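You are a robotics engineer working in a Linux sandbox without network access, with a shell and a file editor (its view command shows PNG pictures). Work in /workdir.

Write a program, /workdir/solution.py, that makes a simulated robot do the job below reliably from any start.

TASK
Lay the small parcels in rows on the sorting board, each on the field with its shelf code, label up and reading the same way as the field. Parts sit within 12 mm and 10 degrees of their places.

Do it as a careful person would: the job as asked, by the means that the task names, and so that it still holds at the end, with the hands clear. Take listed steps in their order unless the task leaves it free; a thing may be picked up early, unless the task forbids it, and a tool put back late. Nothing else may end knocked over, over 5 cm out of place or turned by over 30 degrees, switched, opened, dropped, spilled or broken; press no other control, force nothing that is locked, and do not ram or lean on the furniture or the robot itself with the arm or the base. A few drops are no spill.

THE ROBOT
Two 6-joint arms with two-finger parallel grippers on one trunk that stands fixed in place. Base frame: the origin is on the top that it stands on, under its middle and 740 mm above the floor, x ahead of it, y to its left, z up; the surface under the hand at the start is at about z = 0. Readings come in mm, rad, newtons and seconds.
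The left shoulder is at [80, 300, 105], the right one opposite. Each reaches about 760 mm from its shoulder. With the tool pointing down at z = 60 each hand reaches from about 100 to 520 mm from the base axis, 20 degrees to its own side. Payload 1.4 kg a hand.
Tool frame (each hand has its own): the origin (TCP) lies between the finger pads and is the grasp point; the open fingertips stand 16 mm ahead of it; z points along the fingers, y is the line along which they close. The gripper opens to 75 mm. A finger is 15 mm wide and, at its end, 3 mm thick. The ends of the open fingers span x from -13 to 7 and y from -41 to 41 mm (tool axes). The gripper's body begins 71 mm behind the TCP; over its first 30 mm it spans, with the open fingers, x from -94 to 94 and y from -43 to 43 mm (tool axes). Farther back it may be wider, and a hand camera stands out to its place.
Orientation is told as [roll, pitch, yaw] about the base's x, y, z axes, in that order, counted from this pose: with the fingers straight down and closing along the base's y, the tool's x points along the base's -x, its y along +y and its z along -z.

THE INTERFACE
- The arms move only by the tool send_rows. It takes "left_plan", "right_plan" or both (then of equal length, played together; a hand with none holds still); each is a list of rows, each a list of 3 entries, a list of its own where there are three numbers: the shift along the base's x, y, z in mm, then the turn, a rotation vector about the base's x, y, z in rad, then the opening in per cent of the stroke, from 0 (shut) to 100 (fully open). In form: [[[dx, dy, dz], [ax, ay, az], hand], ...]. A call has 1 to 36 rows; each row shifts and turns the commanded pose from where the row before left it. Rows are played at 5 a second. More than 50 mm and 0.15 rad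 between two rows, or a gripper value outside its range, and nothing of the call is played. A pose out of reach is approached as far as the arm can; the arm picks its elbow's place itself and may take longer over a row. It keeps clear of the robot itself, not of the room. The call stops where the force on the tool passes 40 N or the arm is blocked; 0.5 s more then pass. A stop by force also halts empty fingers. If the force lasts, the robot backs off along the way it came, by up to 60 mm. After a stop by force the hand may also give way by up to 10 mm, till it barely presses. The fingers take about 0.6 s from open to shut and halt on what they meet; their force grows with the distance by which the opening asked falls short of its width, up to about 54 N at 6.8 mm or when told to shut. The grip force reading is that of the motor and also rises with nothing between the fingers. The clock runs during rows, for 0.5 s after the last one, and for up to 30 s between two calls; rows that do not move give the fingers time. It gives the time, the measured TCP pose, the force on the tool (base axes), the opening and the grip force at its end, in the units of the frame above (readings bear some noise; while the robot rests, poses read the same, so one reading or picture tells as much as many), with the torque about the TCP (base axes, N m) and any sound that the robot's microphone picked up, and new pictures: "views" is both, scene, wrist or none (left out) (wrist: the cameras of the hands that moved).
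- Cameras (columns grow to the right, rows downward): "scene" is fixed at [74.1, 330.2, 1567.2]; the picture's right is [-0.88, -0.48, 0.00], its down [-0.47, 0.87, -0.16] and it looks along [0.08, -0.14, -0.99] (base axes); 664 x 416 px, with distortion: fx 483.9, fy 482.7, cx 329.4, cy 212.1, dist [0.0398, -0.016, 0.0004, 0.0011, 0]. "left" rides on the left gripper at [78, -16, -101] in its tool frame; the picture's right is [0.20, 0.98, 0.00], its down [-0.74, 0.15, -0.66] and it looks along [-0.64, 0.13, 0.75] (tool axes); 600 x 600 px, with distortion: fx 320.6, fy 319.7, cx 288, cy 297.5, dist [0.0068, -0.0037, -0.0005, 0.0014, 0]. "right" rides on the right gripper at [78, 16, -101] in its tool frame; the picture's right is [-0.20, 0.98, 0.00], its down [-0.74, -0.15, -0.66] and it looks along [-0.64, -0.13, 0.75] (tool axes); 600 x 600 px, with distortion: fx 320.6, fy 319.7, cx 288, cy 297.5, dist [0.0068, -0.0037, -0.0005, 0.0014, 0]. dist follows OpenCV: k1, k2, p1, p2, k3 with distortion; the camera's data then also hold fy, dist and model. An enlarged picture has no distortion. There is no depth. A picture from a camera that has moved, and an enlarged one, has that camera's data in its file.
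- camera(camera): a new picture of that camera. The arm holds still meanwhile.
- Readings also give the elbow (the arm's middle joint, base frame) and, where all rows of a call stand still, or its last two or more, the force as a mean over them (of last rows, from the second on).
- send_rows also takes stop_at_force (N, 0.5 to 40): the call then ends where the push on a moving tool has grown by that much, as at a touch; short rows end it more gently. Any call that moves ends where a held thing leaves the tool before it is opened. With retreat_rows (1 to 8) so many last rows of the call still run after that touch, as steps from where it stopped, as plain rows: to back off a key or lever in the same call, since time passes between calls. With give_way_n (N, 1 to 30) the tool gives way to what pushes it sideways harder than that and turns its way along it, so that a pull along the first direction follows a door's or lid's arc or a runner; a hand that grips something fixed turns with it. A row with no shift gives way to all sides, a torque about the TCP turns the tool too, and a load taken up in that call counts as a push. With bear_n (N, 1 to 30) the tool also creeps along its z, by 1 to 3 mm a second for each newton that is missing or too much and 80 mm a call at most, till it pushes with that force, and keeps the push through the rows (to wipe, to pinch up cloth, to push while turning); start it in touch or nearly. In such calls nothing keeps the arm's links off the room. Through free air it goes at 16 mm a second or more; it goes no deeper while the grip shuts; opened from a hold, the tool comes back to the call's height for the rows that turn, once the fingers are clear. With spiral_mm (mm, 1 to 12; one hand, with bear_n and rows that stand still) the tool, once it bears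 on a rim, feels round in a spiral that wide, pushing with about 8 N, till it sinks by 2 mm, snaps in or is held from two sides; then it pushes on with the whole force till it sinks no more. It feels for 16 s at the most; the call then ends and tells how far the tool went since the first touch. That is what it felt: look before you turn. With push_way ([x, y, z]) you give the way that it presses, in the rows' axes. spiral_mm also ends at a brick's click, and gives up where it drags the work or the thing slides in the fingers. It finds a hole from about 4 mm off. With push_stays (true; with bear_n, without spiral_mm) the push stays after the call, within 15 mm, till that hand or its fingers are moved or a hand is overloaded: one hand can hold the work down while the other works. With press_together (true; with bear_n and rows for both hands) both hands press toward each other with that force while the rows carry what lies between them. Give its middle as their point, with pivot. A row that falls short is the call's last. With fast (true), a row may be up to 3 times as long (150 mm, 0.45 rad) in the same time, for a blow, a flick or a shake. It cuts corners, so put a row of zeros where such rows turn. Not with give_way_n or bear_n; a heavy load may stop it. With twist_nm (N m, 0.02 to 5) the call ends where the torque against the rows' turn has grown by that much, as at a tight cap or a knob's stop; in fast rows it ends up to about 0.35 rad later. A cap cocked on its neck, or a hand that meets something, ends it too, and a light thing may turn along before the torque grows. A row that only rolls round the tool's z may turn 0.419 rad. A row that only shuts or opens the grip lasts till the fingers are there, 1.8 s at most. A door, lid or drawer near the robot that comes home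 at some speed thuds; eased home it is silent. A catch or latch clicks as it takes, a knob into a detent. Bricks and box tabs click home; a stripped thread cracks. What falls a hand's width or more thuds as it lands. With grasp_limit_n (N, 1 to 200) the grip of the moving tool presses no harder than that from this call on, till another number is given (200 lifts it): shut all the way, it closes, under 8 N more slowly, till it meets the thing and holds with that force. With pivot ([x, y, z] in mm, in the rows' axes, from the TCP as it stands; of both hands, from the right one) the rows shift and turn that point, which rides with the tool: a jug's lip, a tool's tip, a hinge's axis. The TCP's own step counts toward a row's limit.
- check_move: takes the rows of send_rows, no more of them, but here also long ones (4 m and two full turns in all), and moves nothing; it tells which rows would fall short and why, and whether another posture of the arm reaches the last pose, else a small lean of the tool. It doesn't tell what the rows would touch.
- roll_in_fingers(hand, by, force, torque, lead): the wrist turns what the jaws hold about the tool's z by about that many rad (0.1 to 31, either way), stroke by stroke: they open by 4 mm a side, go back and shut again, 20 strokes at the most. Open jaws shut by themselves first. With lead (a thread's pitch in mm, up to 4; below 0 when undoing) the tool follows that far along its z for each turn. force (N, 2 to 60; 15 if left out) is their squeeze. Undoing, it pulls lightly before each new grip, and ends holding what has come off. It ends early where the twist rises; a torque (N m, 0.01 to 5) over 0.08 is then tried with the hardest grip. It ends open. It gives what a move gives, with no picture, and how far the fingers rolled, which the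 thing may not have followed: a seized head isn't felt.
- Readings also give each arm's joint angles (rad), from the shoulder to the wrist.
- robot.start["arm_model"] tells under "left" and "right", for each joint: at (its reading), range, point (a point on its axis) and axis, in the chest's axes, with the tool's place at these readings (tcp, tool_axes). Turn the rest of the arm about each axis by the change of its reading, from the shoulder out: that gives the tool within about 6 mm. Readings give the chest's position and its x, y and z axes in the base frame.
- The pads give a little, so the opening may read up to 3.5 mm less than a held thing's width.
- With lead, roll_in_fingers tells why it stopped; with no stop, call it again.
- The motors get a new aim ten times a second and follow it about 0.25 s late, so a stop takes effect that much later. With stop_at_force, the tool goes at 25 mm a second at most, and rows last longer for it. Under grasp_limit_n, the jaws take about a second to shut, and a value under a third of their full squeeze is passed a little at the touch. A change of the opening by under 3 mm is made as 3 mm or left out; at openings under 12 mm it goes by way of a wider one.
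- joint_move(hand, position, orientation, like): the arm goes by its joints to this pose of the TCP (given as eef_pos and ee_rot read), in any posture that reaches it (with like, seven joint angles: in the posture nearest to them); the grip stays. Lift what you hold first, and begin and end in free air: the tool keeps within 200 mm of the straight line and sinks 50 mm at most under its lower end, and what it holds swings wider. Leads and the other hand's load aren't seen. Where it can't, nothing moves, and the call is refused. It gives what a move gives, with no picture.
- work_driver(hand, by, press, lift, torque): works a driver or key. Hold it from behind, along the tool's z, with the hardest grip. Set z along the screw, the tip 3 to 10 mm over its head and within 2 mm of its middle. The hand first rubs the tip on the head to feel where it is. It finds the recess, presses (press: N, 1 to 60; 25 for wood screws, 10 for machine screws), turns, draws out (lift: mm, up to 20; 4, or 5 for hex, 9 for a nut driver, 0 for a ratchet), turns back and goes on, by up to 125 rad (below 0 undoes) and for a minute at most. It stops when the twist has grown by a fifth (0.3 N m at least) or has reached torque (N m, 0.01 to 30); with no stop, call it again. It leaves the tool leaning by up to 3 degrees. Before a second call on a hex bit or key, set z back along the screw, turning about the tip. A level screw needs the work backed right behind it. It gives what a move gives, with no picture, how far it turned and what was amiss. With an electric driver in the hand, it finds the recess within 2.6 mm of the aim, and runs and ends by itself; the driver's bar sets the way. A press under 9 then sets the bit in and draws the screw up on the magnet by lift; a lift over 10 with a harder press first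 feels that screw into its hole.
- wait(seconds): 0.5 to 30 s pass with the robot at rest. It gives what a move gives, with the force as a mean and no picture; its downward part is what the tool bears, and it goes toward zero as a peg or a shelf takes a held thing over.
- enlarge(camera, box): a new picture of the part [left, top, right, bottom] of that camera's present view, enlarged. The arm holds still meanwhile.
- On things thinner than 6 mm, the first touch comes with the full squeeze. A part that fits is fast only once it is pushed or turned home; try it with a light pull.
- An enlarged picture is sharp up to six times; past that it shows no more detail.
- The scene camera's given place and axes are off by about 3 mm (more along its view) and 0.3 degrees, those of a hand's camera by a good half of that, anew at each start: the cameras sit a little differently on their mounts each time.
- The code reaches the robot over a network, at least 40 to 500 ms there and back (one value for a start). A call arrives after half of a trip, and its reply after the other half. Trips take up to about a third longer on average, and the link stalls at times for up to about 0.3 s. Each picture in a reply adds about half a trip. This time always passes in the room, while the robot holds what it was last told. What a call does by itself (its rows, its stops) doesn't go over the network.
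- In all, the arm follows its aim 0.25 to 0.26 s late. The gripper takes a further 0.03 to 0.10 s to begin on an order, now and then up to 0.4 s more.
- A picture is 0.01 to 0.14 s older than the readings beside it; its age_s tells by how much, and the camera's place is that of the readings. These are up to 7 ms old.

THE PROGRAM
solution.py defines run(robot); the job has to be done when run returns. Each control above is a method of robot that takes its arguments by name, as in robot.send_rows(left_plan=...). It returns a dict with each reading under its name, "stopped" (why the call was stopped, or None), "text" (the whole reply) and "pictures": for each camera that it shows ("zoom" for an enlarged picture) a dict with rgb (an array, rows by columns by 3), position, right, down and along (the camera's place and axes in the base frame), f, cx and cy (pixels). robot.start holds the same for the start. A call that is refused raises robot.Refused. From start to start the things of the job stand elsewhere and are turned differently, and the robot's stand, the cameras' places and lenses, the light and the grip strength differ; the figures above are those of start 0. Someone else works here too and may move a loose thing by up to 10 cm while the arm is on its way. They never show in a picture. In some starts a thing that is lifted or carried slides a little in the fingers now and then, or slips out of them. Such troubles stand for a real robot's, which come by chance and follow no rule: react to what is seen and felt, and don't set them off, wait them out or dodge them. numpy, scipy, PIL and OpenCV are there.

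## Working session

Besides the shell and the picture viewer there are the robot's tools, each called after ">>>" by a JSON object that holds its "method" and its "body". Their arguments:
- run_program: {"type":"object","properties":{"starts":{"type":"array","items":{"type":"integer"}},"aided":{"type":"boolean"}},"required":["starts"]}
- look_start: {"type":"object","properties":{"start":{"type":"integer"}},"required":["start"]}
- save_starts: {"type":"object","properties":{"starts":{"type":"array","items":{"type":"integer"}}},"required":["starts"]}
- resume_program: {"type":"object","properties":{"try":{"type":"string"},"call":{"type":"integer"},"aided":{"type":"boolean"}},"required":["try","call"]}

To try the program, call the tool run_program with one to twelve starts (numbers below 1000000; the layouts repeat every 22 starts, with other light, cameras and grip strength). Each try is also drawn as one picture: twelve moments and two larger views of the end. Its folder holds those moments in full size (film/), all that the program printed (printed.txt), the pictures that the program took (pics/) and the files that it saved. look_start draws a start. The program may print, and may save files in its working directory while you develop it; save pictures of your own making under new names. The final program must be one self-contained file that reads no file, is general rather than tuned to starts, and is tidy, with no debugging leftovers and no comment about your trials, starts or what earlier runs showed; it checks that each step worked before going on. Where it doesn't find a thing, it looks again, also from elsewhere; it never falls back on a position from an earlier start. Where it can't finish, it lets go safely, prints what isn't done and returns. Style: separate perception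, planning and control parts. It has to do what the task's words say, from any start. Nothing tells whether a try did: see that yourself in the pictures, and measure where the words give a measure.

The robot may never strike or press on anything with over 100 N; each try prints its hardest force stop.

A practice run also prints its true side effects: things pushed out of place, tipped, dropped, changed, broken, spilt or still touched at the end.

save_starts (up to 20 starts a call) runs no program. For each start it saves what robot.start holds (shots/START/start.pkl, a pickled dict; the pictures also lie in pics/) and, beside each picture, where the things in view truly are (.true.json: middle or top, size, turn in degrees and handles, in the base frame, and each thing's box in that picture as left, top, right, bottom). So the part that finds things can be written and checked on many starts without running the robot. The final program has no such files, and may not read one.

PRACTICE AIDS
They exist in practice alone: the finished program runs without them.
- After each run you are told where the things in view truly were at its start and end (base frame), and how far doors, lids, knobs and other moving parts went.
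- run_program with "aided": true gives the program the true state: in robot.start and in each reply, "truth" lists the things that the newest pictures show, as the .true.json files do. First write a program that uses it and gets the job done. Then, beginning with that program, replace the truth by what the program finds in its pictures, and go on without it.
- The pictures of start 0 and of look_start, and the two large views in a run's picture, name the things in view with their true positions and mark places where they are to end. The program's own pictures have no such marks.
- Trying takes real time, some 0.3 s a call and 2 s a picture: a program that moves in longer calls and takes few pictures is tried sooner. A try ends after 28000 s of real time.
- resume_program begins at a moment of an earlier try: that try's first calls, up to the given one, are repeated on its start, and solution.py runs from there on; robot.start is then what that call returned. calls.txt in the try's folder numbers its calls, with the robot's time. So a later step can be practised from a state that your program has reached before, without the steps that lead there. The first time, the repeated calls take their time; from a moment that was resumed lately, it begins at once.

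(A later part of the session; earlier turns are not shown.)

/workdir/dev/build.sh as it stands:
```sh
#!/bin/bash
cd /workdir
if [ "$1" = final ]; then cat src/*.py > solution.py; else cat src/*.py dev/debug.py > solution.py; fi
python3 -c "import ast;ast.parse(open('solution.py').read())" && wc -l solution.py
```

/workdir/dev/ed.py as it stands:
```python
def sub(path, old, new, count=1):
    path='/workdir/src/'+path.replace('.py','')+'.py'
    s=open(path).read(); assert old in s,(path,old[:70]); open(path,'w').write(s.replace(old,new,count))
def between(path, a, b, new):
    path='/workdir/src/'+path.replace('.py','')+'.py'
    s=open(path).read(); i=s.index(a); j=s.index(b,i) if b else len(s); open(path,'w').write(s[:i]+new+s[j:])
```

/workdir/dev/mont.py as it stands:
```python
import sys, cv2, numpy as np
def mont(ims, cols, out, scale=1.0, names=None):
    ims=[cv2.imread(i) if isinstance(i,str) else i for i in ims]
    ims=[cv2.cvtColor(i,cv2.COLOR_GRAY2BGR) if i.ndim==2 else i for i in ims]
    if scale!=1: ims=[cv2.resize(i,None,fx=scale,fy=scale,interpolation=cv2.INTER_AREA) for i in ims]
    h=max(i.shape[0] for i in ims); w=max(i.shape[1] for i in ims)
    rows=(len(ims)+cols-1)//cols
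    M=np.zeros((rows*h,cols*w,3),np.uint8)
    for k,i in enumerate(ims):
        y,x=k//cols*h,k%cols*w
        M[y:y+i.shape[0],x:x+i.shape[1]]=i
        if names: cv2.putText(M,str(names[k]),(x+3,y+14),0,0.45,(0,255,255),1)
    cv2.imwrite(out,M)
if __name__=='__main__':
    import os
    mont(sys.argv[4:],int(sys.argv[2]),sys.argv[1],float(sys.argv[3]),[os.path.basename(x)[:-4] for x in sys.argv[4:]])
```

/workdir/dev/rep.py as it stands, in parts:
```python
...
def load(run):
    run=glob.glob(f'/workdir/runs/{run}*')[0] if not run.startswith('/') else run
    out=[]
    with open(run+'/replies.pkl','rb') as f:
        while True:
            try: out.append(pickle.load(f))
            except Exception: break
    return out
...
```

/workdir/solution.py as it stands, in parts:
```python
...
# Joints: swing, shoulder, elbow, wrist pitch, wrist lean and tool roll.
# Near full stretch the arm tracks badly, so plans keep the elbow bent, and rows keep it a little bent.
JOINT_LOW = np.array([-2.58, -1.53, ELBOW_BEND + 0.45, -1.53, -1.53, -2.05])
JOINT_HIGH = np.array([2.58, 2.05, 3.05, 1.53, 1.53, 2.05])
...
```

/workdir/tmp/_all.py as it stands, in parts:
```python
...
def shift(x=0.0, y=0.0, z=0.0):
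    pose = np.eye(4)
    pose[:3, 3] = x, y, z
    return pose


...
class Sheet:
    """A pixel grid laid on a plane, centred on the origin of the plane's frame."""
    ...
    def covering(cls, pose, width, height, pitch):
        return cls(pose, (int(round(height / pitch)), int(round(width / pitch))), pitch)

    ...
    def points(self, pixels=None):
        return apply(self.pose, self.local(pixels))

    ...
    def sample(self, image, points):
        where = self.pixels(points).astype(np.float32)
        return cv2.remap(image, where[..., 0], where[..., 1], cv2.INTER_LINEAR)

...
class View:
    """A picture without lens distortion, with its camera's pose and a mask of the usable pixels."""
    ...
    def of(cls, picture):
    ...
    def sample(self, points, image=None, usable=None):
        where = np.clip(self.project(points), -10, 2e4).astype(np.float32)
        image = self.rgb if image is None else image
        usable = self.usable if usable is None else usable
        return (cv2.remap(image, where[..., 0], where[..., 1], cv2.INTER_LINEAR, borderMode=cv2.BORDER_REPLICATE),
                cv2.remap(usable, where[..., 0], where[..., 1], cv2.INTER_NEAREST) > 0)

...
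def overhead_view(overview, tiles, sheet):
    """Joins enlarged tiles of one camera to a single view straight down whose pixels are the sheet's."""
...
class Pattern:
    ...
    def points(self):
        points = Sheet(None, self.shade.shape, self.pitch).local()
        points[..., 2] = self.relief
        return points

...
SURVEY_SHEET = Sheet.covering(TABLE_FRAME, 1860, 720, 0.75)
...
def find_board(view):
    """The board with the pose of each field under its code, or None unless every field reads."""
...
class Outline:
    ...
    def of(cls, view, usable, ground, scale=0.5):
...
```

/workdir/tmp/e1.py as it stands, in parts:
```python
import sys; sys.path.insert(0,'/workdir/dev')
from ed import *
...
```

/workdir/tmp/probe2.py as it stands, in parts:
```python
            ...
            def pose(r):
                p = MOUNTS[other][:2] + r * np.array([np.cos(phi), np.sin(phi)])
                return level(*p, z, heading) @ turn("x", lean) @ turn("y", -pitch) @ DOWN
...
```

```bash
cd /workdir && cat src/25_reading.py src/30_labels.py
```

```text
# ======================================================================================
# Perception: reading codes
# ======================================================================================

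# Pen paths of the characters in a box 10 wide and 20 high, y downward, as written and as printed.
WRITTEN = {
    "0": [(5, 0), (1, 3), (0, 10), (1, 17), (5, 20), (9, 17), (10, 10), (9, 3), (5, 0)],
    "1": [(5, 0), (5, 20)],
    "2": [(0, 4), (2, 1), (5, 0), (8, 2), (9, 6), (5, 13), (0, 20), (10, 20)],
    "3": [(0, 2), (4, 0), (8, 2), (8, 6), (3, 9), (8, 11), (10, 15), (7, 19), (3, 20), (0, 18)],
    "4": [(10, 13), (0, 13), (7.5, 0), (7.5, 20)],
    "5": [(9, 0), (2, 0), (1, 8.5), (5, 7.5), (9, 10), (10, 15), (7, 19), (3, 20), (0, 18)],
    "6": [(8, 0), (4, 2), (1, 8), (0, 14), (2, 19), (5, 20), (9, 18), (10, 13), (6, 10), (3, 11), (1, 13)],
    "7": [(0, 0), (10, 0), (4, 20)],
    "8": [(5, 0), (1, 2), (1, 6), (5, 9.5), (9, 13), (9, 18), (5, 20), (1, 18), (1, 13), (5, 9.5),
          (9, 6), (9, 2), (5, 0)],
    "9": [(9, 7), (5, 10), (1, 8), (0, 4), (4, 0), (8, 1), (10, 5), (8, 14), (5, 20)],
    "-": [(1, 11), (9, 11)],
}
PRINTED = {
    "0": [(3, 0), (0, 2), (0, 18), (3, 20), (7, 20), (10, 18), (10, 2), (7, 0), (3, 0)],
    "1": [(0, 3), (8, 0), (8, 20), (10, 20), (10, 0)],
    "2": [(0, 5), (0, 2), (3, 0), (7, 0), (10, 2), (10, 6), (1, 16), (0, 20), (10, 20)],
    "3": [(0, 4), (0, 2), (3, 0), (7, 0), (10, 2), (10, 6), (5, 9), (10, 12), (10, 18), (7, 20), (3, 20),
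          (0, 18), (0, 15)],
    "4": [(10, 15), (0, 15), (4, 0), (8, 0), (8, 20)],
    "5": [(9, 0), (0, 0), (0, 9), (4, 7), (8, 7), (10, 9), (10, 18), (7, 20), (3, 20), (0, 18), (0, 15)],
    "6": [(10, 3), (7, 0), (3, 0), (0, 2), (0, 18), (3, 20), (7, 20), (10, 18), (10, 11), (7, 9), (0, 9.5)],
    "7": [(0, 0), (10, 0), (10, 3), (4, 13), (3, 20)],
    "8": [(3, 0), (0, 2), (0, 6), (5, 9), (10, 12), (10, 18), (7, 20), (3, 20), (0, 18), (0, 12), (5, 9),
          (10, 6), (10, 2), (7, 0), (3, 0)],
    "9": [(0, 17), (3, 20), (7, 20), (10, 18), (10, 2), (7, 0), (3, 0), (0, 2), (0, 9), (3, 11), (10, 10.5)],
}
READ_PITCH = 0.5
DIRECTIONS = 8


def stroke_maps(ink):
    """For each direction, how much every pixel looks like part of a pen stroke running that way."""
    maps = []
    along, across = np.meshgrid(np.arange(-8, 9), np.arange(-8, 9))
    for angle in np.arange(DIRECTIONS) * np.pi / DIRECTIONS:
        u = along * np.cos(angle) + across * np.sin(angle)
        v = across * np.cos(angle) - along * np.sin(angle)
        core = np.exp(-u * u / 12.0 - v * v / 2.0)
        flank = np.exp(-u * u / 12.0 - (np.abs(v) - 4) ** 2 / 2.0)
        maps.append(cv2.filter2D(ink, -1, (core / core.sum() - flank / flank.sum()).astype(np.float32)))
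    maps = np.array(maps)
    maps = np.where(maps > 0.7 * maps.max(0), maps, 0)
    return np.array([cv2.dilate(np.minimum(m / 0.45, 1.0), disc(1)) for m in maps]) - 0.5


def glyph_scores(maps, character, height):
    """The best fit of a character of this height for each place of its middle."""
    pad = int(height)
    padded = np.pad(maps, ((0, 0), (pad, pad), (pad, pad)), constant_values=-0.5)
    rows, columns = maps.shape[1:]
    best = np.full((rows, columns), -1e3, np.float32)
    widths = (0.45,) if character in "1-" else (0.36, 0.45, 0.55)
    for width, slant in itertools.product(widths, (-0.06, 0.04, 0.14)):
        path = (np.array(WRITTEN[character], float) - (5, 10)) * (width * height / 10, height / 20)
        path[:, 0] -= slant * path[:, 1]
        total = np.zeros((rows, columns), np.float32)
        for start, end in zip(path[:-1], path[1:]):
            length = np.linalg.norm(end - start)
            count = int(np.ceil(length / 4))
            direction = int(round(np.arctan2(*(end - start)[::-1]) / np.pi * DIRECTIONS)) % DIRECTIONS
            for part in (np.arange(count) + 0.5) / count:
                x, y = np.round(start + part * (end - start)).astype(int) + pad
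                total += padded[direction, y:y + rows, x:x + columns] * np.float32(length / count)
        best = np.maximum(best, total)
    return best * READ_PITCH


def code_scores(ink, codes, heights):
    """For each code, how many mm of pen stroke it explains when written across the image."""
    maps = stroke_maps(ink)
    scores = dict.fromkeys(codes, -1e3)
    for height in np.array(heights) / READ_PITCH:
        slack = np.ones((2 * int(0.08 * height) + 1, 1), np.uint8)
        glyphs = {c: cv2.dilate(glyph_scores(maps, c, height), slack) for c in set("".join(codes))}
        for code in codes:
            total = glyphs[code[0]]
            for before, character in zip(code, code[1:]):
                room = sum(0.1 if c == "1" else 0.2 for c in (before, character)) * height
                reach = np.full_like(total, -1e3)
                for step in range(int(room), min(int(room + 0.45 * height), total.shape[1])):
                    reach[:, step:] = np.maximum(reach[:, step:], total[:, :-step])
                total = reach + glyphs[character]
            scores[code] = max(scores[code], float(total.max()))
    return scores


def ink_of(rgb, reach):
    """Darkness from 0 to 1 against the paper found within so many pixels."""
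    grey = rgb.astype(np.float32).mean(-1)
    paper = blur(cv2.dilate(blur(grey, 1.5), disc(reach)), reach / 2)
    dark = 1 - grey / np.maximum(paper, 1.0)
    return np.clip(dark / max(np.percentile(dark, 98), 0.3), 0, 1).astype(np.float32)


def read_label(rgb, codes):
    """Scores of the codes for the handwriting on a label taken as upright."""
    return code_scores(ink_of(rgb, 9)[:int(0.55 * len(rgb))], codes, (14.5, 16.5, 18.5, 21.0))


def printed_digits(view, pose):
    """For each tall character printed at this place, from left to right, its likeness to the ten digits."""
    sheet = Sheet.covering(pose, 46, 23, 0.25)
    ink = ink_of(view.sample(sheet.points())[0], 24)
    stats = cv2.connectedComponentsWithStats(morph(ink > 0.55, cv2.MORPH_ERODE, 3).astype(np.uint8))[2]
    forms = []
    for path in PRINTED.values():
        form = np.zeros((100, 50), np.uint8)
        cv2.polylines(form, [np.round(np.array(path) * (3, 4.2) + (10, 8)).astype(np.int32)], False, 1, 17)
        forms.append(blur(form, 2).ravel())
    digits = []
    for x, y, width, height, _ in sorted(stats[1:].tolist()):
        if height * sheet.pitch > 12:
            crop = ink[max(y - 3, 0):y + height + 3, max(x - 3, 0):x + width + 3]
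            digits.append(np.corrcoef(cv2.resize(crop, (50, 100)).ravel(), forms)[0, 1:])
    return digits


def read_row(view, poses):
    """The codes of a row of fields, which share a shelf number, and how well they read."""
    strips = [printed_digits(view, pose) for pose in poses]
    if len({len(strip) for strip in strips}) > 1 or len(strips[0]) < 2 or len(strips) > 10:
        return [], 0.0
    strips = np.nan_to_num(np.array(strips))
    shelf = strips[:, :-1].mean(0)
    index, places = linear_sum_assignment(-strips[:, -1])
    codes = ["".join(map(str, shelf.argmax(1))) + f"-{place}" for place in places]
    return codes, float(shelf.max(1).mean() + strips[index, -1, places].mean())


# ======================================================================================
# Perception: labels
# ======================================================================================

LABEL_SHARE = 0.8


def paperness(rgb):
    """Log brightness that is high only for white."""
    return log_colour(rgb.min(-1))


def likeness(off):
    """From 1 down to 0 for a growing difference in log colour."""
    return np.exp(-(np.abs(off).max(-1) + np.ptp(off, axis=-1)) ** 2 / 0.4 ** 2)


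def paper_edge(view, frame, length, paper):
    """Offset, slope and clearness of the paper's edge that runs roughly along the frame's x, unless it is hidden."""
    sheet = Sheet.covering(frame @ shift(y=-3), length, 18, 0.25)
    rgb, seen = view.sample(sheet.points())
    if seen.mean() < 0.8:
        return 0.0, 0.0, np.inf
    white = likeness(cv2.GaussianBlur(log_colour(rgb), (0, 0), 3, sigmaY=1.0) - paper(sheet.points()))
    columns, rows = np.arange(0, sheet.shape[1], 3), np.arange(sheet.shape[0])
    slopes = np.linspace(-0.06, 0.06, 25)
    where = np.round(rows[:, None] - slopes[:, None, None] * (columns - columns.mean())).astype(int)
    profiles = np.average(white[np.clip(where, 0, rows[-1]), columns], -1, 1 + 4 * np.linspace(-1, 1, len(columns)) ** 4)
    rises = blur(np.gradient(profiles, axis=1), 1.0) / sheet.pitch
    best = rises.max(1).argmax()
    outermost = np.argmax(profiles[best] > 0.78 * profiles[best].max())
    first = max(outermost - 6, 0)
    row = first + rises[best, first:outermost + 3].argmax()
    return sheet.local((0, row))[1] - 3, slopes[best], rises[best, row]


def paper_colour(view, pose, size):
    """A function that gives the colour which a label's blank paper has at points, shadows included."""
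    def terms(points):
        x, y = np.moveaxis(np.clip(apply(inverse(pose), points)[..., :2] / size, -0.6, 0.6), -1, 0)
        return np.stack([np.ones_like(x), x, y, y * y], -1)

    points = Sheet.covering(pose, *(size - 4), 1.0).points()
    colour = log_colour(view.sample(points)[0])
    blank = cv2.morphologyEx(colour.mean(-1), cv2.MORPH_BLACKHAT, disc(6)) < 0.08
    design, colour, trust = terms(points[blank]), colour[blank], np.ones((blank.sum(), 1))
    for _ in range(4):
        weights = np.linalg.lstsq(design * trust, colour * trust, rcond=None)[0]
        trust = 1 / (1 + (np.abs(colour - design @ weights).max(1, keepdims=True) / 0.05) ** 2)
    return lambda where: terms(where) @ weights


def corner_clearness(view, pose, size, paper):
    """How clearly the blank margins stop at a label's less clear end. They run past bar codes, and tape leaves them out."""
    ends, ways, sides, steps = np.meshgrid((-1, 1), (-1, 1), (-1, 1), np.arange(1.5, 5.1, 0.5), indexing="ij")
    points = apply(pose, np.stack([sides * (size[0] / 2 - 1.2), ends * (size[1] / 2 + ways * steps), 0 * steps], -1)).reshape(8, -1, 3)
    rgb, seen = view.sample(points)
    white = likeness((log_colour(rgb) - paper(points)).mean(1)).reshape(2, 2, 2)
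    shown = seen.reshape(2, 2, 2, -1).all((1, 3))
    return min(drops[usable].mean() if usable.any() else 1.0 for drops, usable in zip(white[:, 0] - white[:, 1], shown))


def sharpen_label(view, pose, size):
    """Fits a rough label rectangle to the paper's edges. Returns its pose and size, and how clear its edges and corners are."""
    paper = paper_colour(view, pose, size)
    for _ in range(2):
        halves, lengths = np.tile(size[::-1], 2) / 2, np.tile(size, 2) - 4
        offsets, slopes, strengths = np.transpose([
            paper_edge(view, pose @ turn("z", k * np.pi / 2) @ shift(y=halves[k]), lengths[k], paper) for k in range(4)])
        top, left, bottom, right = halves + offsets
        pose = pose @ level((right - left) / 2, (top - bottom) / 2, 0, np.average(slopes, weights=lengths ** 2))
        size = np.maximum([left + right, top + bottom], 12.0)
    return pose, size, min(strengths.min(), 0.5), corner_clearness(view, pose, size, paper)


def bright_rectangles(sheet, image, seen):
    """Label-sized shapes that stand out at some threshold: how well each fills its rectangle, and that rectangle."""
    closed = cv2.morphologyEx(image * seen, cv2.MORPH_CLOSE, disc(1))
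    for threshold in np.arange(*np.percentile(image[seen], (40, 99.9)), 0.035):
        bright = morph(closed > threshold, cv2.MORPH_OPEN, 1).astype(np.uint8)
        for contour in cv2.findContours(bright, cv2.RETR_CCOMP, cv2.CHAIN_APPROX_SIMPLE)[0]:
            area = cv2.contourArea(contour) * sheet.pitch ** 2
            if 1300 < area < 6500:
                pose, size = sheet.frame_of(cv2.minAreaRect(contour))
                if 28 < size[0] < 58 and 56 < size[1] < 112 and area > 0.75 * size.prod():
                    yield area / size.prod(), pose, size


def find_labels(view, sheet, hints=()):
    """Poses and sizes of the white, printed rectangles in the sheet's plane; which end is up is open."""
    rgb, seen = view.sample(sheet.points().astype(np.float32))
    if not seen.any():
        return []
    rgb = blur(rgb, 0.6)
    paper, colour = paperness(rgb), log_colour(blur(rgb, 0.7))
    inked = (cv2.morphologyEx(paper, cv2.MORPH_BLACKHAT, disc(3 / sheet.pitch)) > 0.35).astype(np.float32)
    cool = colour[..., 2] - colour[..., 0]
    cool_paper = paper + 2.5 * np.minimum(cool, np.median(cool[seen & (paper >= np.percentile(paper[seen], 99))]) + 0.15)
    rough = [found for image in (paper, cool_paper) for found in bright_rectangles(sheet, image, seen)]
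    tried, sharp, labels = [], [], []
    for pose, size in [found[1:] for found in sorted(rough, key=lambda found: -found[0])] + list(hints):
        if all(gap(pose, other)[0] + np.abs(size - extent).max() > 6 for other, extent in tried):
            tried.append((pose, size))
            if 0.035 < sheet.sample(inked, Sheet.covering(pose, *(size - 5), 1.0).points()).mean() < 0.4:
                sharp.append(sharpen_label(view, pose, size))
    for pose, size, edges, corners in sorted(sharp, key=lambda found: -found[2] - found[3]):
        if edges > 0.04 and corners > 0.15 and 1.55 < size[1] / size[0] < 2.6 and all(gap(pose, other)[0] > 25 for other, _ in labels):
            labels.append((pose, size))
    return [(pose, size) for pose, size in labels if view.share(pose, size + (5, 16)) > 0.97]


def label_pattern(view, pose, size):
    return Pattern(*view.sample(Sheet.covering(pose, *(size + 4), 0.75).points(), view.shade), 0.75)


def label_scores(view, pose, size, codes):
    """Turns the label's pose upright by what reads best, and gives the scores of the codes."""
    readings = []
    for upright in (pose, pose @ turn("z", np.pi)):
        rgb, _ = view.sample(Sheet.covering(upright, *(size - 1), READ_PITCH).points())
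        readings.append((upright, read_label(rgb, codes)))
    return max(readings, key=lambda reading: max(reading[1].values()))


def print_share(view, usable, frame, size):
    """The share of a face that is dark print on white ground, or None if too little of it shows."""
    rgb, seen = view.sample(Sheet.covering(frame, *size, 0.5).points(), usable=usable)
    if seen.mean() < 0.35:
        return None
    rgb = blur(rgb, 0.8)
    white = np.ptp(log_colour(cv2.morphologyEx(rgb, cv2.MORPH_CLOSE, disc(7))), axis=-1) < 0.45
    return float((white & (cv2.morphologyEx(log_colour(rgb.mean(-1)), cv2.MORPH_BLACKHAT, disc(7)) > 0.3))[seen].mean())
```

```bash
cd /workdir && python3 - <<'EOF'
import sys; sys.path.insert(0,'/workdir/dev')
from ed import *
sub('05_robot','# Near full stretch the arm tracks badly, so plans keep the elbow bent, and rows keep it a little bent.\n','# Full stretch is singular, so plans keep the elbow well bent, and rows keep it a little bent.\n')
EOF
dev/build.sh final && rm -rf tmp/src_018 && cp -r src tmp/src_018 && python3 -c "import solution" && (python3 -m pyflakes solution.py 2>/dev/null || true); grep -n "truth\|open(\|pickle" solution.py; md5sum solution.py
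```

```text
2231 solution.py
39d0681633d9602f90c532d44de4530b  solution.py
```

>>> {"method": "run_program", "body": {"starts": [20,21,63,66,67,68,69,70,71,72,73,74]}}

```text
start 20: the program ran to its end; ended at 622 s after 321 calls; force stops 0; side effects: none; picture: runs/018_start20/film.png
truly, at the start (base frame, mm): small parcel middle [423.0, 92.0, 25.0], turned -73.0 degrees; small parcel middle [336.0, -720.0, 21.0], turned 95.0 degrees; small parcel middle [242.0, 258.0, 27.0], turned 82.0 degrees; small parcel middle [348.0, -431.0, 27.0], turned -141.0 degrees; small parcel middle [378.0, 184.0, 23.0], turned -76.0 degrees; small parcel middle [458.0, -621.0, 20.0], turned -12.0 degrees; small parcel middle [245.0, 188.0, 17.0], turned 92.0 degrees; small parcel middle [211.0, 96.0, 27.0], turned -178.0 degrees; small parcel middle [339.0, -606.0, 19.0], turned 101.0 degrees; small parcel middle [363.0, -521.0, 24.0], turned 86.0 degrees; small parcel middle [412.0, 290.0, 16.0], turned -104.0 degrees; small parcel middle [102.0, -491.0, 22.0], turned 29.0 degrees; star plate middle [275.0, 695.0, 11.0], turned 90.0 degrees
truly, at the end (base frame, mm): small parcel middle [235.0, -347.0, 30.0], turned 90.0 degrees; small parcel middle [236.0, -277.0, 26.0], turned 89.0 degrees; small parcel middle [234.0, -207.0, 32.0], turned 89.0 degrees; small parcel middle [235.0, -134.0, 23.0], turned 90.0 degrees; small parcel middle [235.0, -64.0, 28.0], turned 90.0 degrees; small parcel middle [236.0, 7.0, 25.0], turned 90.0 degrees; small parcel middle [375.0, -348.0, 22.0], turned 90.0 degrees; small parcel middle [375.0, -276.0, 28.0], turned 90.0 degrees; small parcel middle [376.0, -205.0, 24.0], turned 90.0 degrees; small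 parcel middle [374.0, -134.0, 29.0], turned 90.0 degrees; small parcel middle [376.0, -64.0, 21.0], turned 89.0 degrees; small parcel middle [376.0, 8.0, 27.0], turned 90.0 degrees; star plate middle [275.0, 695.0, 11.0], turned 90.0 degrees
Looking again: a parcel isn't where it was expected.
Every parcel lies on its field.

start 21: the program ran to its end; ended at 613 s after 295 calls; force stops 0; side effects: none; picture: runs/018_start21/film.png
truly, at the start (base frame, mm): small parcel middle [384.0, 364.0, 25.0], turned -122.0 degrees; small parcel middle [233.0, -708.0, 21.0], turned 112.0 degrees; small parcel middle [198.0, 198.0, 27.0], turned 153.0 degrees; small parcel middle [398.0, -422.0, 27.0], turned -180.0 degrees; small parcel middle [441.0, 108.0, 23.0], turned -119.0 degrees; small parcel middle [376.0, -529.0, 20.0], turned 102.0 degrees; small parcel middle [289.0, 232.0, 17.0], turned -170.0 degrees; small parcel middle [268.0, 93.0, 27.0], turned 0.0 degrees; small parcel middle [373.0, -663.0, 19.0], turned -110.0 degrees; small parcel middle [204.0, -441.0, 24.0], turned -77.0 degrees; small parcel middle [423.0, 233.0, 16.0], turned 173.0 degrees; small parcel middle [143.0, -549.0, 22.0], turned -42.0 degrees
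truly, at the end (base frame, mm): small parcel middle [236.0, -348.0, 30.0], turned 90.0 degrees; small parcel middle [235.0, -277.0, 26.0], turned 90.0 degrees; small parcel middle [236.0, -207.0, 32.0], turned 90.0 degrees; small parcel middle [235.0, -133.0, 23.0], turned 90.0 degrees; small parcel middle [236.0, -64.0, 28.0], turned 90.0 degrees; small parcel middle [234.0, 7.0, 25.0], turned 90.0 degrees; small parcel middle [377.0, -350.0, 22.0], turned 90.0 degrees; small parcel middle [374.0, -278.0, 28.0], turned 90.0 degrees; small parcel middle [377.0, -205.0, 24.0], turned 90.0 degrees; small parcel middle [377.0, -137.0, 29.0], turned 90.0 degrees; small parcel middle [374.0, -65.0, 21.0], turned 89.0 degrees; small parcel middle [375.0, 6.0, 27.0], turned 90.0 degrees; star plate middle [275.0, 695.0, 11.0], turned 90.0 degrees; trolley wheel middle [215.0, 835.0, 14.0], turned 90.0 degrees
Every parcel lies on its field.

start 63: the program ran to its end; ended at 737 s after 312 calls; force stops 0; side effects: none; picture: runs/018_start63/film.png
truly, at the start (base frame, mm): small parcel middle [372.0, 455.0, 25.0], turned 98.0 degrees; small parcel middle [262.0, -369.0, 21.0], turned 151.0 degrees; small parcel middle [430.0, 620.0, 27.0], turned -100.0 degrees; small parcel middle [315.0, -138.0, 27.0], turned -86.0 degrees; small parcel middle [305.0, 562.0, 23.0], turned 94.0 degrees; small parcel middle [402.0, -268.0, 20.0], turned 94.0 degrees; small parcel middle [118.0, 668.0, 17.0], turned 94.0 degrees; small parcel middle [199.0, 396.0, 27.0], turned 90.0 degrees; small parcel middle [401.0, -358.0, 19.0], turned -100.0 degrees; small parcel middle [142.0, -146.0, 24.0], turned -110.0 degrees; small parcel middle [170.0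, 512.0, 16.0], turned -107.0 degrees; small parcel middle [266.0, -259.0, 22.0], turned -95.0 degrees; star plate middle [275.0, 995.0, 11.0], turned 90.0 degrees
truly, at the end (base frame, mm): small parcel middle [238.0, -47.0, 30.0], turned 90.0 degrees; small parcel middle [236.0, 23.0, 26.0], turned 90.0 degrees; small parcel middle [236.0, 95.0, 32.0], turned 90.0 degrees; small parcel middle [237.0, 165.0, 23.0], turned 90.0 degrees; small parcel middle [236.0, 237.0, 28.0], turned 90.0 degrees; small parcel middle [237.0, 309.0, 25.0], turned 90.0 degrees; small parcel middle [376.0, -47.0, 22.0], turned 90.0 degrees; small parcel middle [377.0, 23.0, 28.0], turned 90.0 degrees; small parcel middle [378.0, 96.0, 24.0], turned 90.0 degrees; small parcel middle [377.0, 168.0, 29.0], turned 92.0 degrees; small parcel middle [378.0, 237.0, 21.0], turned 90.0 degrees; small parcel middle [376.0, 309.0, 27.0], turned 90.0 degrees
Every parcel lies on its field.

start 66: the program ran to its end; ended at 666 s after 316 calls; force stops 0; side effects: none; picture: runs/018_start66/film.png
truly, at the start (base frame, mm): small parcel middle [418.0, 399.0, 25.0], turned -62.0 degrees; small parcel middle [217.0, -368.0, 21.0], turned 7.0 degrees; small parcel middle [426.0, 589.0, 27.0], turned 100.0 degrees; small parcel middle [352.0, -149.0, 27.0], turned -180.0 degrees; small parcel middle [395.0, 488.0, 23.0], turned -87.0 degrees; small parcel middle [436.0, -230.0, 20.0], turned 88.0 degrees; small parcel middle [174.0, 495.0, 17.0], turned -82.0 degrees; small parcel middle [261.0, 386.0, 27.0], turned 0.0 degrees; small parcel middle [356.0, -363.0, 19.0], turned 129.0 degrees; small parcel middle [118.0, -107.0, 24.0], turned -69.0 degrees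; small parcel middle [216.0, 611.0, 16.0], turned -144.0 degrees; small parcel middle [202.0, -235.0, 22.0], turned -116.0 degrees
truly, at the end (base frame, mm): small parcel middle [234.0, -52.0, 30.0], turned 90.0 degrees; small parcel middle [237.0, 22.0, 26.0], turned 90.0 degrees; small parcel middle [234.0, 94.0, 32.0], turned 90.0 degrees; small parcel middle [236.0, 165.0, 23.0], turned 90.0 degrees; small parcel middle [236.0, 238.0, 28.0], turned 90.0 degrees; small parcel middle [234.0, 309.0, 25.0], turned 90.0 degrees; small parcel middle [378.0, -50.0, 22.0], turned 90.0 degrees; small parcel middle [375.0, 24.0, 28.0], turned 90.0 degrees; small parcel middle [375.0, 94.0, 24.0], turned 90.0 degrees; small parcel middle [378.0, 168.0, 29.0], turned 90.0 degrees; small parcel middle [373.0, 236.0, 21.0], turned 90.0 degrees; small parcel middle [377.0, 308.0, 27.0], turned 90.0 degrees
Every parcel lies on its field.

start 67: the program ran to its end; ended at 767 s after 364 calls; force stops 0; side effects: none; picture: runs/018_start67/film.png
truly, at the start (base frame, mm): small parcel middle [424.0, 212.0, 25.0], turned 93.0 degrees; small parcel middle [119.0, -572.0, 21.0], turned 162.0 degrees; small parcel middle [201.0, 426.0, 27.0], turned 89.0 degrees; small parcel middle [331.0, -325.0, 27.0], turned -83.0 degrees; small parcel middle [384.0, 284.0, 23.0], turned -88.0 degrees; small parcel middle [414.0, -396.0, 20.0], turned 88.0 degrees; small parcel middle [247.0, 325.0, 17.0], turned 52.0 degrees; small parcel middle [171.0, 203.0, 27.0], turned 63.0 degrees; small parcel middle [370.0, -527.0, 19.0], turned -147.0 degrees; small parcel middle [268.0, -423.0, 24.0], turned -165.0 degrees; small parcel middle [419.0, 376.0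, 16.0], turned -82.0 degrees; small parcel middle [225.0, -575.0, 22.0], turned -10.0 degrees
truly, at the end (base frame, mm): small parcel middle [236.0, -249.0, 30.0], turned 90.0 degrees; small parcel middle [235.0, -177.0, 26.0], turned 90.0 degrees; small parcel middle [236.0, -107.0, 32.0], turned 90.0 degrees; small parcel middle [236.0, -35.0, 23.0], turned 90.0 degrees; small parcel middle [236.0, 37.0, 28.0], turned 90.0 degrees; small parcel middle [233.0, 108.0, 25.0], turned 90.0 degrees; small parcel middle [376.0, -247.0, 22.0], turned 90.0 degrees; small parcel middle [377.0, -178.0, 28.0], turned 90.0 degrees; small parcel middle [375.0, -104.0, 24.0], turned 90.0 degrees; small parcel middle [375.0, -34.0, 29.0], turned 91.0 degrees; small parcel middle [374.0, 37.0, 21.0], turned 90.0 degrees; small parcel middle [376.0, 108.0, 27.0], turned 90.0 degrees; star plate middle [275.0, 795.0, 11.0], turned 90.0 degrees
Looking again: the left arm didn't get through (stopped in row 6 (left hand): the held thing left the tool; the commanded pose is now the measured one).
Every parcel lies on its field.

start 68: the program ran to its end; ended at 745 s after 325 calls; force stops 0; side effects: none; picture: runs/018_start68/film.png
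truly, at the start (base frame, mm): small parcel middle [388.0, 89.0, 25.0], turned 105.0 degrees; small parcel middle [70.0, -497.0, 21.0], turned 151.0 degrees; small parcel middle [214.0, 305.0, 27.0], turned 93.0 degrees; small parcel middle [429.0, -457.0, 27.0], turned -76.0 degrees; small parcel middle [373.0, 177.0, 23.0], turned -100.0 degrees; small parcel middle [323.0, -471.0, 20.0], turned -162.0 degrees; small parcel middle [180.0, 205.0, 17.0], turned 68.0 degrees; small parcel middle [216.0, 93.0, 27.0], turned 83.0 degrees; small parcel middle [439.0, -675.0, 19.0], turned -153.0 degrees; small parcel middle [198.0, -486.0, 24.0], turned 164.0 degrees; small parcel middle [339.0, 330.0, 16.0], turned 118.0 degrees; small parcel middle [264.0, -701.0, 22.0], turned 104.0 degrees
truly, at the end (base frame, mm): small parcel middle [236.0, -349.0, 30.0], turned 90.0 degrees; small parcel middle [234.0, -278.0, 26.0], turned 90.0 degrees; small parcel middle [234.0, -207.0, 32.0], turned 89.0 degrees; small parcel middle [235.0, -134.0, 23.0], turned 89.0 degrees; small parcel middle [237.0, -65.0, 28.0], turned 90.0 degrees; small parcel middle [237.0, 8.0, 25.0], turned 90.0 degrees; small parcel middle [378.0, -348.0, 22.0], turned 90.0 degrees; small parcel middle [374.0, -277.0, 28.0], turned 90.0 degrees; small parcel middle [375.0, -206.0, 24.0], turned 90.0 degrees; small parcel middle [378.0, -134.0, 29.0], turned 90.0 degrees; small parcel middle [379.0, -64.0, 21.0], turned 90.0 degrees; small parcel middle [376.0, 10.0, 27.0], turned 90.0 degrees
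Looking again: the fingers can't get down beside a parcel.
Every parcel lies on its field.

start 69: the program ran to its end; ended at 721 s after 343 calls; force stops 0; side effects: none; picture: runs/018_start69/film.png
truly, at the start (base frame, mm): small parcel middle [374.0, 405.0, 25.0], turned -88.0 degrees; small parcel middle [152.0, -291.0, 21.0], turned -9.0 degrees; small parcel middle [193.0, 592.0, 27.0], turned 147.0 degrees; small parcel middle [273.0, -161.0, 27.0], turned -180.0 degrees; small parcel middle [428.0, 480.0, 23.0], turned -82.0 degrees; small parcel middle [388.0, -404.0, 20.0], turned 104.0 degrees; small parcel middle [288.0, 484.0, 17.0], turned 90.0 degrees; small parcel middle [238.0, 398.0, 27.0], turned 0.0 degrees; small parcel middle [405.0, -283.0, 19.0], turned -65.0 degrees; small parcel middle [114.0, -87.0, 24.0], turned 176.0 degrees; small parcel middle [370.0, 607.0, 16.0], turned -48.0 degrees; small parcel middle [270.0, -317.0, 22.0], turned 7.0 degrees; star plate middle [275.0, 995.0, 11.0], turned 90.0 degrees
truly, at the end (base frame, mm): small parcel middle [236.0, -47.0, 30.0], turned 90.0 degrees; small parcel middle [236.0, 24.0, 26.0], turned 91.0 degrees; small parcel middle [234.0, 94.0, 32.0], turned 90.0 degrees; small parcel middle [235.0, 164.0, 23.0], turned 90.0 degrees; small parcel middle [235.0, 238.0, 28.0], turned 90.0 degrees; small parcel middle [236.0, 309.0, 25.0], turned 90.0 degrees; small parcel middle [376.0, -48.0, 22.0], turned 90.0 degrees; small parcel middle [376.0, 23.0, 28.0], turned 90.0 degrees; small parcel middle [376.0, 95.0, 24.0], turned 90.0 degrees; small parcel middle [377.0, 164.0, 29.0], turned 88.0 degrees; small parcel middle [376.0, 238.0, 21.0],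 turned 90.0 degrees; small parcel middle [375.0, 308.0, 27.0], turned 90.0 degrees
Every parcel lies on its field.

start 70: the program ran to its end; ended at 637 s after 330 calls; force stops 0; side effects: none; picture: runs/018_start70/film.png
truly, at the start (base frame, mm): small parcel middle [365.0, 106.0, 25.0], turned -88.0 degrees; small parcel middle [285.0, -643.0, 21.0], turned 118.0 degrees; small parcel middle [234.0, 312.0, 27.0], turned -18.0 degrees; small parcel middle [366.0, -416.0, 27.0], turned -63.0 degrees; small parcel middle [368.0, 215.0, 23.0], turned -88.0 degrees; small parcel middle [359.0, -515.0, 20.0], turned 78.0 degrees; small parcel middle [68.0, 128.0, 17.0], turned 76.0 degrees; small parcel middle [192.0, 96.0, 27.0], turned 85.0 degrees; small parcel middle [412.0, -682.0, 19.0], turned -147.0 degrees; small parcel middle [238.0, -515.0, 24.0], turned 156.0 degrees; small parcel middle [380.0, 345.0, 16.0], turned -133.0 degrees; small parcel middle [127.0, -532.0, 22.0], turned 50.0 degrees; star plate middle [275.0, 695.0, 11.0], turned 90.0 degrees
truly, at the end (base frame, mm): small parcel middle [236.0, -348.0, 30.0], turned 89.0 degrees; small parcel middle [236.0, -275.0, 26.0], turned 90.0 degrees; small parcel middle [235.0, -205.0, 32.0], turned 89.0 degrees; small parcel middle [236.0, -134.0, 23.0], turned 90.0 degrees; small parcel middle [237.0, -62.0, 28.0], turned 90.0 degrees; small parcel middle [236.0, 9.0, 25.0], turned 90.0 degrees; small parcel middle [377.0, -349.0, 22.0], turned 92.0 degrees; small parcel middle [377.0, -277.0, 28.0], turned 90.0 degrees; small parcel middle [376.0, -205.0, 24.0], turned 90.0 degrees; small parcel middle [375.0, -133.0, 29.0], turned 90.0 degrees; small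 parcel middle [377.0, -63.0, 21.0], turned 90.0 degrees; small parcel middle [377.0, 7.0, 27.0], turned 90.0 degrees; star plate middle [275.0, 695.0, 11.0], turned 90.0 degrees; trolley wheel middle [215.0, 835.0, 14.0], turned 90.0 degrees
Looking again: a parcel isn't where it was expected.
Every parcel lies on its field.

start 71: the program ran to its end; ended at 692 s after 356 calls; force stops 0; side effects: none; picture: runs/018_start71/film.png
truly, at the start (base frame, mm): small parcel middle [408.0, 561.0, 25.0], turned 107.0 degrees; small parcel middle [198.0, -169.0, 21.0], turned 33.0 degrees; small parcel middle [339.0, 766.0, 27.0], turned -68.0 degrees; small parcel middle [428.0, -61.0, 27.0], turned -122.0 degrees; small parcel middle [189.0, 748.0, 23.0], turned 103.0 degrees; small parcel middle [202.0, -303.0, 20.0], turned -119.0 degrees; small parcel middle [72.0, 531.0, 17.0], turned -11.0 degrees; small parcel middle [250.0, 485.0, 27.0], turned -146.0 degrees; small parcel middle [416.0, -174.0, 19.0], turned -62.0 degrees; small parcel middle [218.0, -44.0, 24.0], turned -75.0 degrees; small parcel middle [445.0, 689.0, 16.0], turned 4.0 degrees; small parcel middle [381.0, -286.0, 22.0], turned 36.0 degrees
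truly, at the end (base frame, mm): small parcel middle [236.0, 54.0, 30.0], turned 90.0 degrees; small parcel middle [237.0, 125.0, 26.0], turned 91.0 degrees; small parcel middle [235.0, 196.0, 32.0], turned 90.0 degrees; small parcel middle [235.0, 266.0, 23.0], turned 91.0 degrees; small parcel middle [236.0, 337.0, 28.0], turned 90.0 degrees; small parcel middle [237.0, 408.0, 25.0], turned 90.0 degrees; small parcel middle [377.0, 53.0, 22.0], turned 90.0 degrees; small parcel middle [378.0, 122.0, 28.0], turned 90.0 degrees; small parcel middle [377.0, 195.0, 24.0], turned 90.0 degrees; small parcel middle [377.0, 265.0, 29.0], turned 91.0 degrees; small parcel middle [376.0, 337.0, 21.0], turned 90.0 degrees; small parcel middle [375.0, 409.0, 27.0], turned 91.0 degrees
Every parcel lies on its field.

start 72: the program ran to its end; ended at 644 s after 314 calls; force stops 0; side effects: none; picture: runs/018_start72/film.png
truly, at the start (base frame, mm): small parcel middle [381.0, 118.0, 25.0], turned -89.0 degrees; small parcel middle [253.0, -608.0, 21.0], turned 90.0 degrees; small parcel middle [181.0, 321.0, 27.0], turned -13.0 degrees; small parcel middle [400.0, -438.0, 27.0], turned -180.0 degrees; small parcel middle [347.0, 201.0, 23.0], turned -86.0 degrees; small parcel middle [415.0, -534.0, 20.0], turned 98.0 degrees; small parcel middle [46.0, 143.0, 17.0], turned -107.0 degrees; small parcel middle [187.0, 82.0, 27.0], turned 55.0 degrees; small parcel middle [418.0, -648.0, 19.0], turned -163.0 degrees; small parcel middle [259.0, -431.0, 24.0], turned -74.0 degrees; small parcel middle [341.0, 327.0, 16.0], turned -23.0 degrees; small parcel middle [191.0, -521.0, 22.0], turned 104.0 degrees; star plate middle [275.0, 695.0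, 11.0], turned 90.0 degrees
truly, at the end (base frame, mm): small parcel middle [237.0, -348.0, 30.0], turned 90.0 degrees; small parcel middle [237.0, -277.0, 26.0], turned 91.0 degrees; small parcel middle [235.0, -204.0, 32.0], turned 89.0 degrees; small parcel middle [232.0, -132.0, 23.0], turned 90.0 degrees; small parcel middle [235.0, -62.0, 28.0], turned 90.0 degrees; small parcel middle [238.0, 9.0, 25.0], turned 90.0 degrees; small parcel middle [377.0, -348.0, 22.0], turned 90.0 degrees; small parcel middle [376.0, -277.0, 28.0], turned 90.0 degrees; small parcel middle [377.0, -207.0, 24.0], turned 89.0 degrees; small parcel middle [374.0, -133.0, 29.0], turned 91.0 degrees; small parcel middle [375.0, -60.0, 21.0], turned 90.0 degrees; small parcel middle [378.0, 8.0, 27.0], turned 90.0 degrees; star plate middle [275.0, 695.0, 11.0], turned 90.0 degrees; trolley wheel middle [215.0, 835.0, 14.0], turned 90.0 degrees
Every parcel lies on its field.

start 73: the program ran to its end; ended at 780 s after 346 calls; force stops 0; side effects: none; picture: runs/018_start73/film.png
truly, at the start (base frame, mm): small parcel middle [426.0, 111.0, 25.0], turned 94.0 degrees; small parcel middle [308.0, -613.0, 21.0], turned 77.0 degrees; small parcel middle [269.0, 308.0, 27.0], turned 60.0 degrees; small parcel middle [376.0, -426.0, 27.0], turned -69.0 degrees; small parcel middle [396.0, 233.0, 23.0], turned -87.0 degrees; small parcel middle [411.0, -525.0, 20.0], turned 86.0 degrees; small parcel middle [172.0, 219.0, 17.0], turned 94.0 degrees; small parcel middle [185.0, 109.0, 27.0], turned 49.0 degrees; small parcel middle [439.0, -676.0, 19.0], turned -150.0 degrees; small parcel middle [272.0, -478.0, 24.0], turned 179.0 degrees; small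 parcel middle [405.0, 341.0, 16.0], turned -128.0 degrees; small parcel middle [69.0, -509.0, 22.0], turned 132.0 degrees
truly, at the end (base frame, mm): small parcel middle [236.0, -348.0, 30.0], turned 90.0 degrees; small parcel middle [235.0, -276.0, 26.0], turned 90.0 degrees; small parcel middle [236.0, -205.0, 32.0], turned 90.0 degrees; small parcel middle [235.0, -134.0, 23.0], turned 90.0 degrees; small parcel middle [235.0, -64.0, 28.0], turned 90.0 degrees; small parcel middle [235.0, 8.0, 25.0], turned 89.0 degrees; small parcel middle [377.0, -349.0, 22.0], turned 90.0 degrees; small parcel middle [376.0, -277.0, 28.0], turned 90.0 degrees; small parcel middle [374.0, -206.0, 24.0], turned 90.0 degrees; small parcel middle [375.0, -133.0, 29.0], turned 90.0 degrees; small parcel middle [379.0, -62.0, 21.0], turned 90.0 degrees; small parcel middle [375.0, 12.0, 27.0], turned 90.0 degrees; star plate middle [275.0, 695.0, 11.0], turned 90.0 degrees
Looking again: a parcel has moved from under the hand.
Every parcel lies on its field.

start 74: the program ran to its end; ended at 730 s after 366 calls; force stops 0; side effects: none; picture: runs/018_start74/film.png
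truly, at the start (base frame, mm): small parcel middle [404.0, 385.0, 25.0], turned 89.0 degrees; small parcel middle [251.0, -371.0, 21.0], turned -42.0 degrees; small parcel middle [208.0, 533.0, 27.0], turned -64.0 degrees; small parcel middle [410.0, -121.0, 27.0], turned -123.0 degrees; small parcel middle [358.0, 479.0, 23.0], turned -110.0 degrees; small parcel middle [278.0, -238.0, 20.0], turned 87.0 degrees; small parcel middle [316.0, 680.0, 17.0], turned -84.0 degrees; small parcel middle [188.0, 396.0, 27.0], turned 0.0 degrees; small parcel middle [413.0, -315.0, 19.0], turned -133.0 degrees; small parcel middle [271.0, -143.0, 24.0], turned -91.0 degrees; small parcel middle [420.0, 568.0, 16.0], turned -88.0 degrees; small parcel middle [102.0, -90.0, 22.0], turned -148.0 degrees
truly, at the end (base frame, mm): small parcel middle [236.0, -49.0, 30.0], turned 90.0 degrees; small parcel middle [235.0, 22.0, 26.0], turned 92.0 degrees; small parcel middle [233.0, 95.0, 32.0], turned 90.0 degrees; small parcel middle [234.0, 164.0, 23.0], turned 90.0 degrees; small parcel middle [236.0, 238.0, 28.0], turned 91.0 degrees; small parcel middle [235.0, 308.0, 25.0], turned 90.0 degrees; small parcel middle [377.0, -48.0, 22.0], turned 89.0 degrees; small parcel middle [378.0, 24.0, 28.0], turned 90.0 degrees; small parcel middle [377.0, 95.0, 24.0], turned 91.0 degrees; small parcel middle [375.0, 167.0, 29.0], turned 91.0 degrees; small parcel middle [376.0, 237.0, 21.0], turned 90.0 degrees; small parcel middle [377.0, 309.0, 27.0], turned 90.0 degrees
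Looking again: a parcel isn't where it was expected.
Every parcel lies on its field.
```

View /workdir/runs/018_start20/film.png

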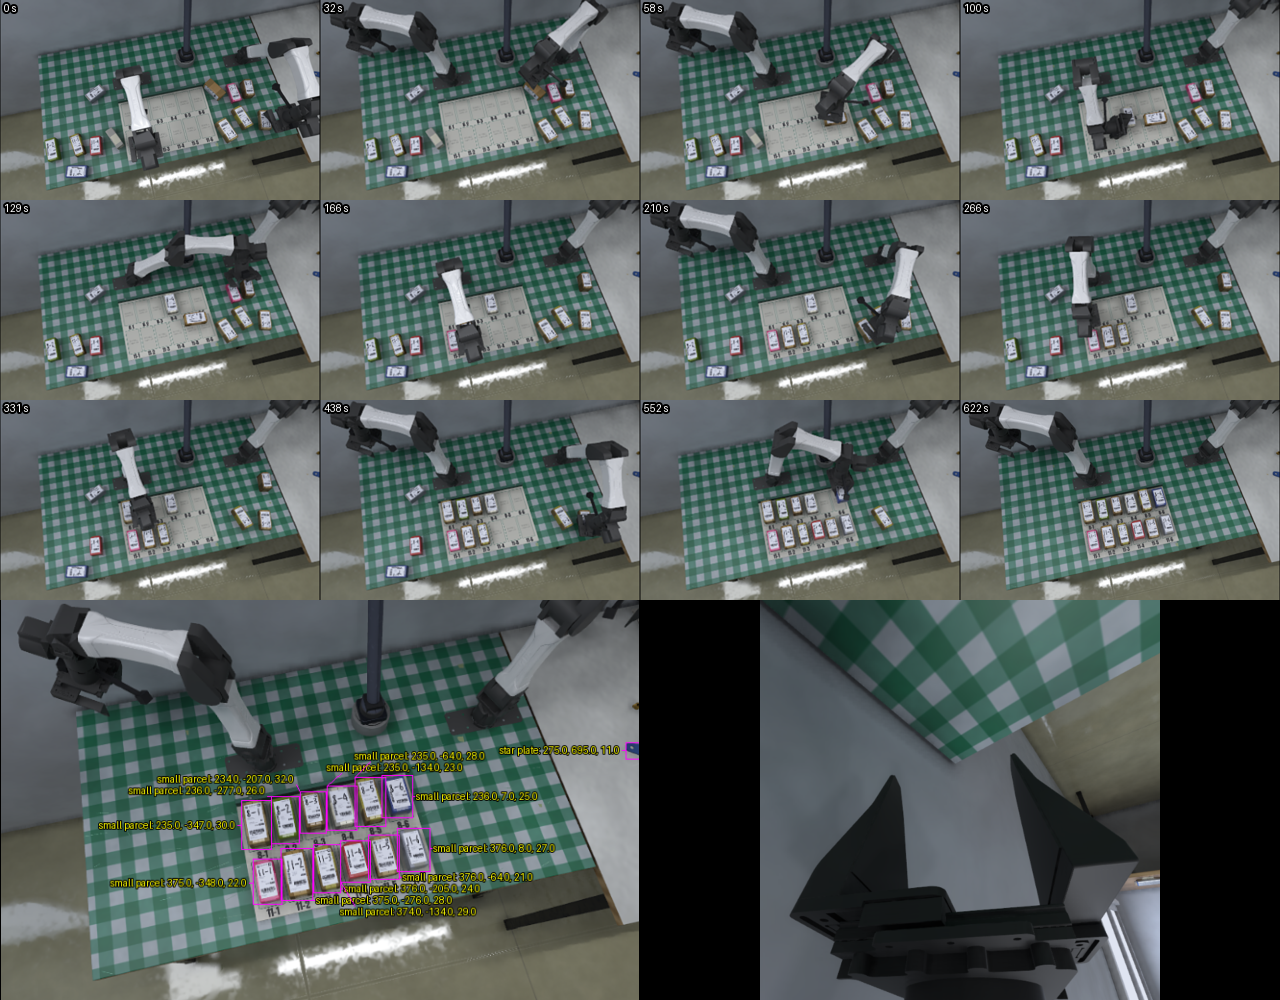

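```bash
cd /workdir && ls runs/018_start20 runs/018_start20/film && ls runs/018_start20/pics | tail -24 && tail -5 runs/018_start20/calls.txt | cut -c1-200; cat dev/ohv.py
```

```text
runs/018_start20:
calls.txt
film
film.png
pics
printed.txt
solution.py

runs/018_start20/film:
00_0s.png
01_32s.png
02_58s.png
03_100s.png
04_129s.png
05_166s.png
06_210s.png
07_266s.png
08_331s.png
09_438s.png
10_552s.png
11_622s.png
346_left.json
346_left.png
351_left.json
351_left.png
356_scene.json
356_scene.png
357_zoom.json
357_zoom.png
358_zoom.json
358_zoom.png
359_zoom.json
359_zoom.png
360_zoom.json
360_zoom.png
361_zoom.json
361_zoom.png
362_zoom.json
362_zoom.png
363_zoom.json
363_zoom.png
364_zoom.json
364_zoom.png
365_zoom.json
365_zoom.png
317 621.3 s enlarge
318 621.4 s enlarge
319 621.5 s enlarge
320 621.6 s enlarge
321 621.8 s enlarge
"""Overhead view of a survey: RUN_START CALL [x0 x1 y0 y1]"""
import sys; sys.path.insert(0,'/workdir/dev')
from t_replay import *
def ohv(run,n):
    log=lo('/workdir/runs/'+run.replace('_','_start'))
    i=n
    while log[i][0]!='camera' or log[i][1]['camera']!='scene': i-=1
    j=i+1
    while j<len(log) and log[j][0]=='enlarge': j+=1
    vs=[View.of(next(iter(full(r)['pictures'].values()))) for _,_,r in log[i:j]]
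    return overhead_view(vs[0],vs[1:],SURVEY_SHEET),log
if __name__=='__main__':
    view,log=ohv(sys.argv[1],int(sys.argv[2]))
    x0,x1,y0,y1=map(float,sys.argv[3:7]) if len(sys.argv)>3 else (-50,560,-850,900)
    sh=Sheet.covering(level((x0+x1)/2,(y0+y1)/2,42,-np.pi/2),y1-y0,x1-x0,max((y1-y0)/1400,0.35))
    cv2.imwrite('/workdir/tmp/a.png',view.sample(sh.points())[0][...,::-1])
```

```bash
cd /workdir && cat runs/018_start20/pics/365_zoom.json; echo; cat dev/load.py; cat > dev/endv.py <<'EOF'
"""End views of the tries of a run, from the last survey's pictures: RUN [starts]"""
import sys,glob,json,os; sys.path.insert(0,'/workdir/dev')
from load import *
def pic(f):
    p=json.load(open(f)); p['rgb']=cv2.imread(f[:-5]+'.png')[...,::-1]; return p
def survey(folder,which):
    fs=sorted(glob.glob(folder+'/pics/*.json'),key=lambda f:int(os.path.basename(f).split('_')[0]))
    idx=[i for i,f in enumerate(fs) if f.endswith('_scene.json') and i+1<len(fs) and fs[i+1].endswith('_zoom.json')]
    i=idx[which]; j=i+1
    while j<len(fs) and fs[j].endswith('_zoom.json'): j+=1
    vs=[View.of(pic(f)) for f in fs[i:j]]
    return overhead_view(vs[0],vs[1:],SURVEY_SHEET)
if __name__=='__main__':
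    run=sys.argv[1]; folders=sorted(glob.glob(f'/workdir/runs/{run}_start*'),key=lambda f:int(f.split('start')[-1]))
    if len(sys.argv)>2: folders=[f for f in folders if f.split('start')[-1] in sys.argv[2:]]
    ims=[];names=[]
    for f in folders:
        board=find_board(survey(f,0)) or find_board(survey(f,1)); v=survey(f,-1)
        sh=Sheet.covering(board.plate.pose@shift(z=35),470,330,1.0)
        ims.append(np.ascontiguousarray(np.clip(v.sample(sh.points())[0][...,::-1]*1.25,0,255).astype(np.uint8))); names.append(f.split('start')[-1])
    mont(ims,3,'/workdir/tmp/a.png',1.0,names)
EOF
python3 dev/endv.py 018
```

```text
{"position": [595.4, -271.6, 1155.5], "right": [0.2129, 0.9771, 0.0], "down": [0.9248, -0.2015, -0.3227], "along": [-0.3153, 0.0687, -0.9465], "f": 1539.3, "cx": -141.4, "cy": -209.2, "age_s": 0.028}
import glob, pickle, sys, time
src=''.join(open(f).read() for f in sorted(glob.glob('/workdir/src/*.py')))
open('/workdir/tmp/_all.py','w').write(src)
sys.path.insert(0,'/workdir/tmp'); sys.path.insert(0,'/workdir/dev')
from _all import *
from mont import mont
LOGS={0:'/workdir/runs/005_start0/log.pkl',**{s:f'/workdir/runs/007_start{s}/log.pkl' for s in (2,5,10,15)}}
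def survey(st):
    log=pickle.load(open(LOGS[st],'rb'))
    ov=[View.of(r['pictures']['scene']) for t,r in log if t=='scene'][0]
    tiles=[View.of(r['pictures']['zoom']) for t,r in log if t=='zoom']
    import json
    tr=[t for t in json.load(open(f'/workdir/shots/{st}/pics/000_scene.true.json'))['things'] if 'parcel' in t['name']]
    return log,ov,overhead_view(ov,tiles,SURVEY_SHEET),tr
```

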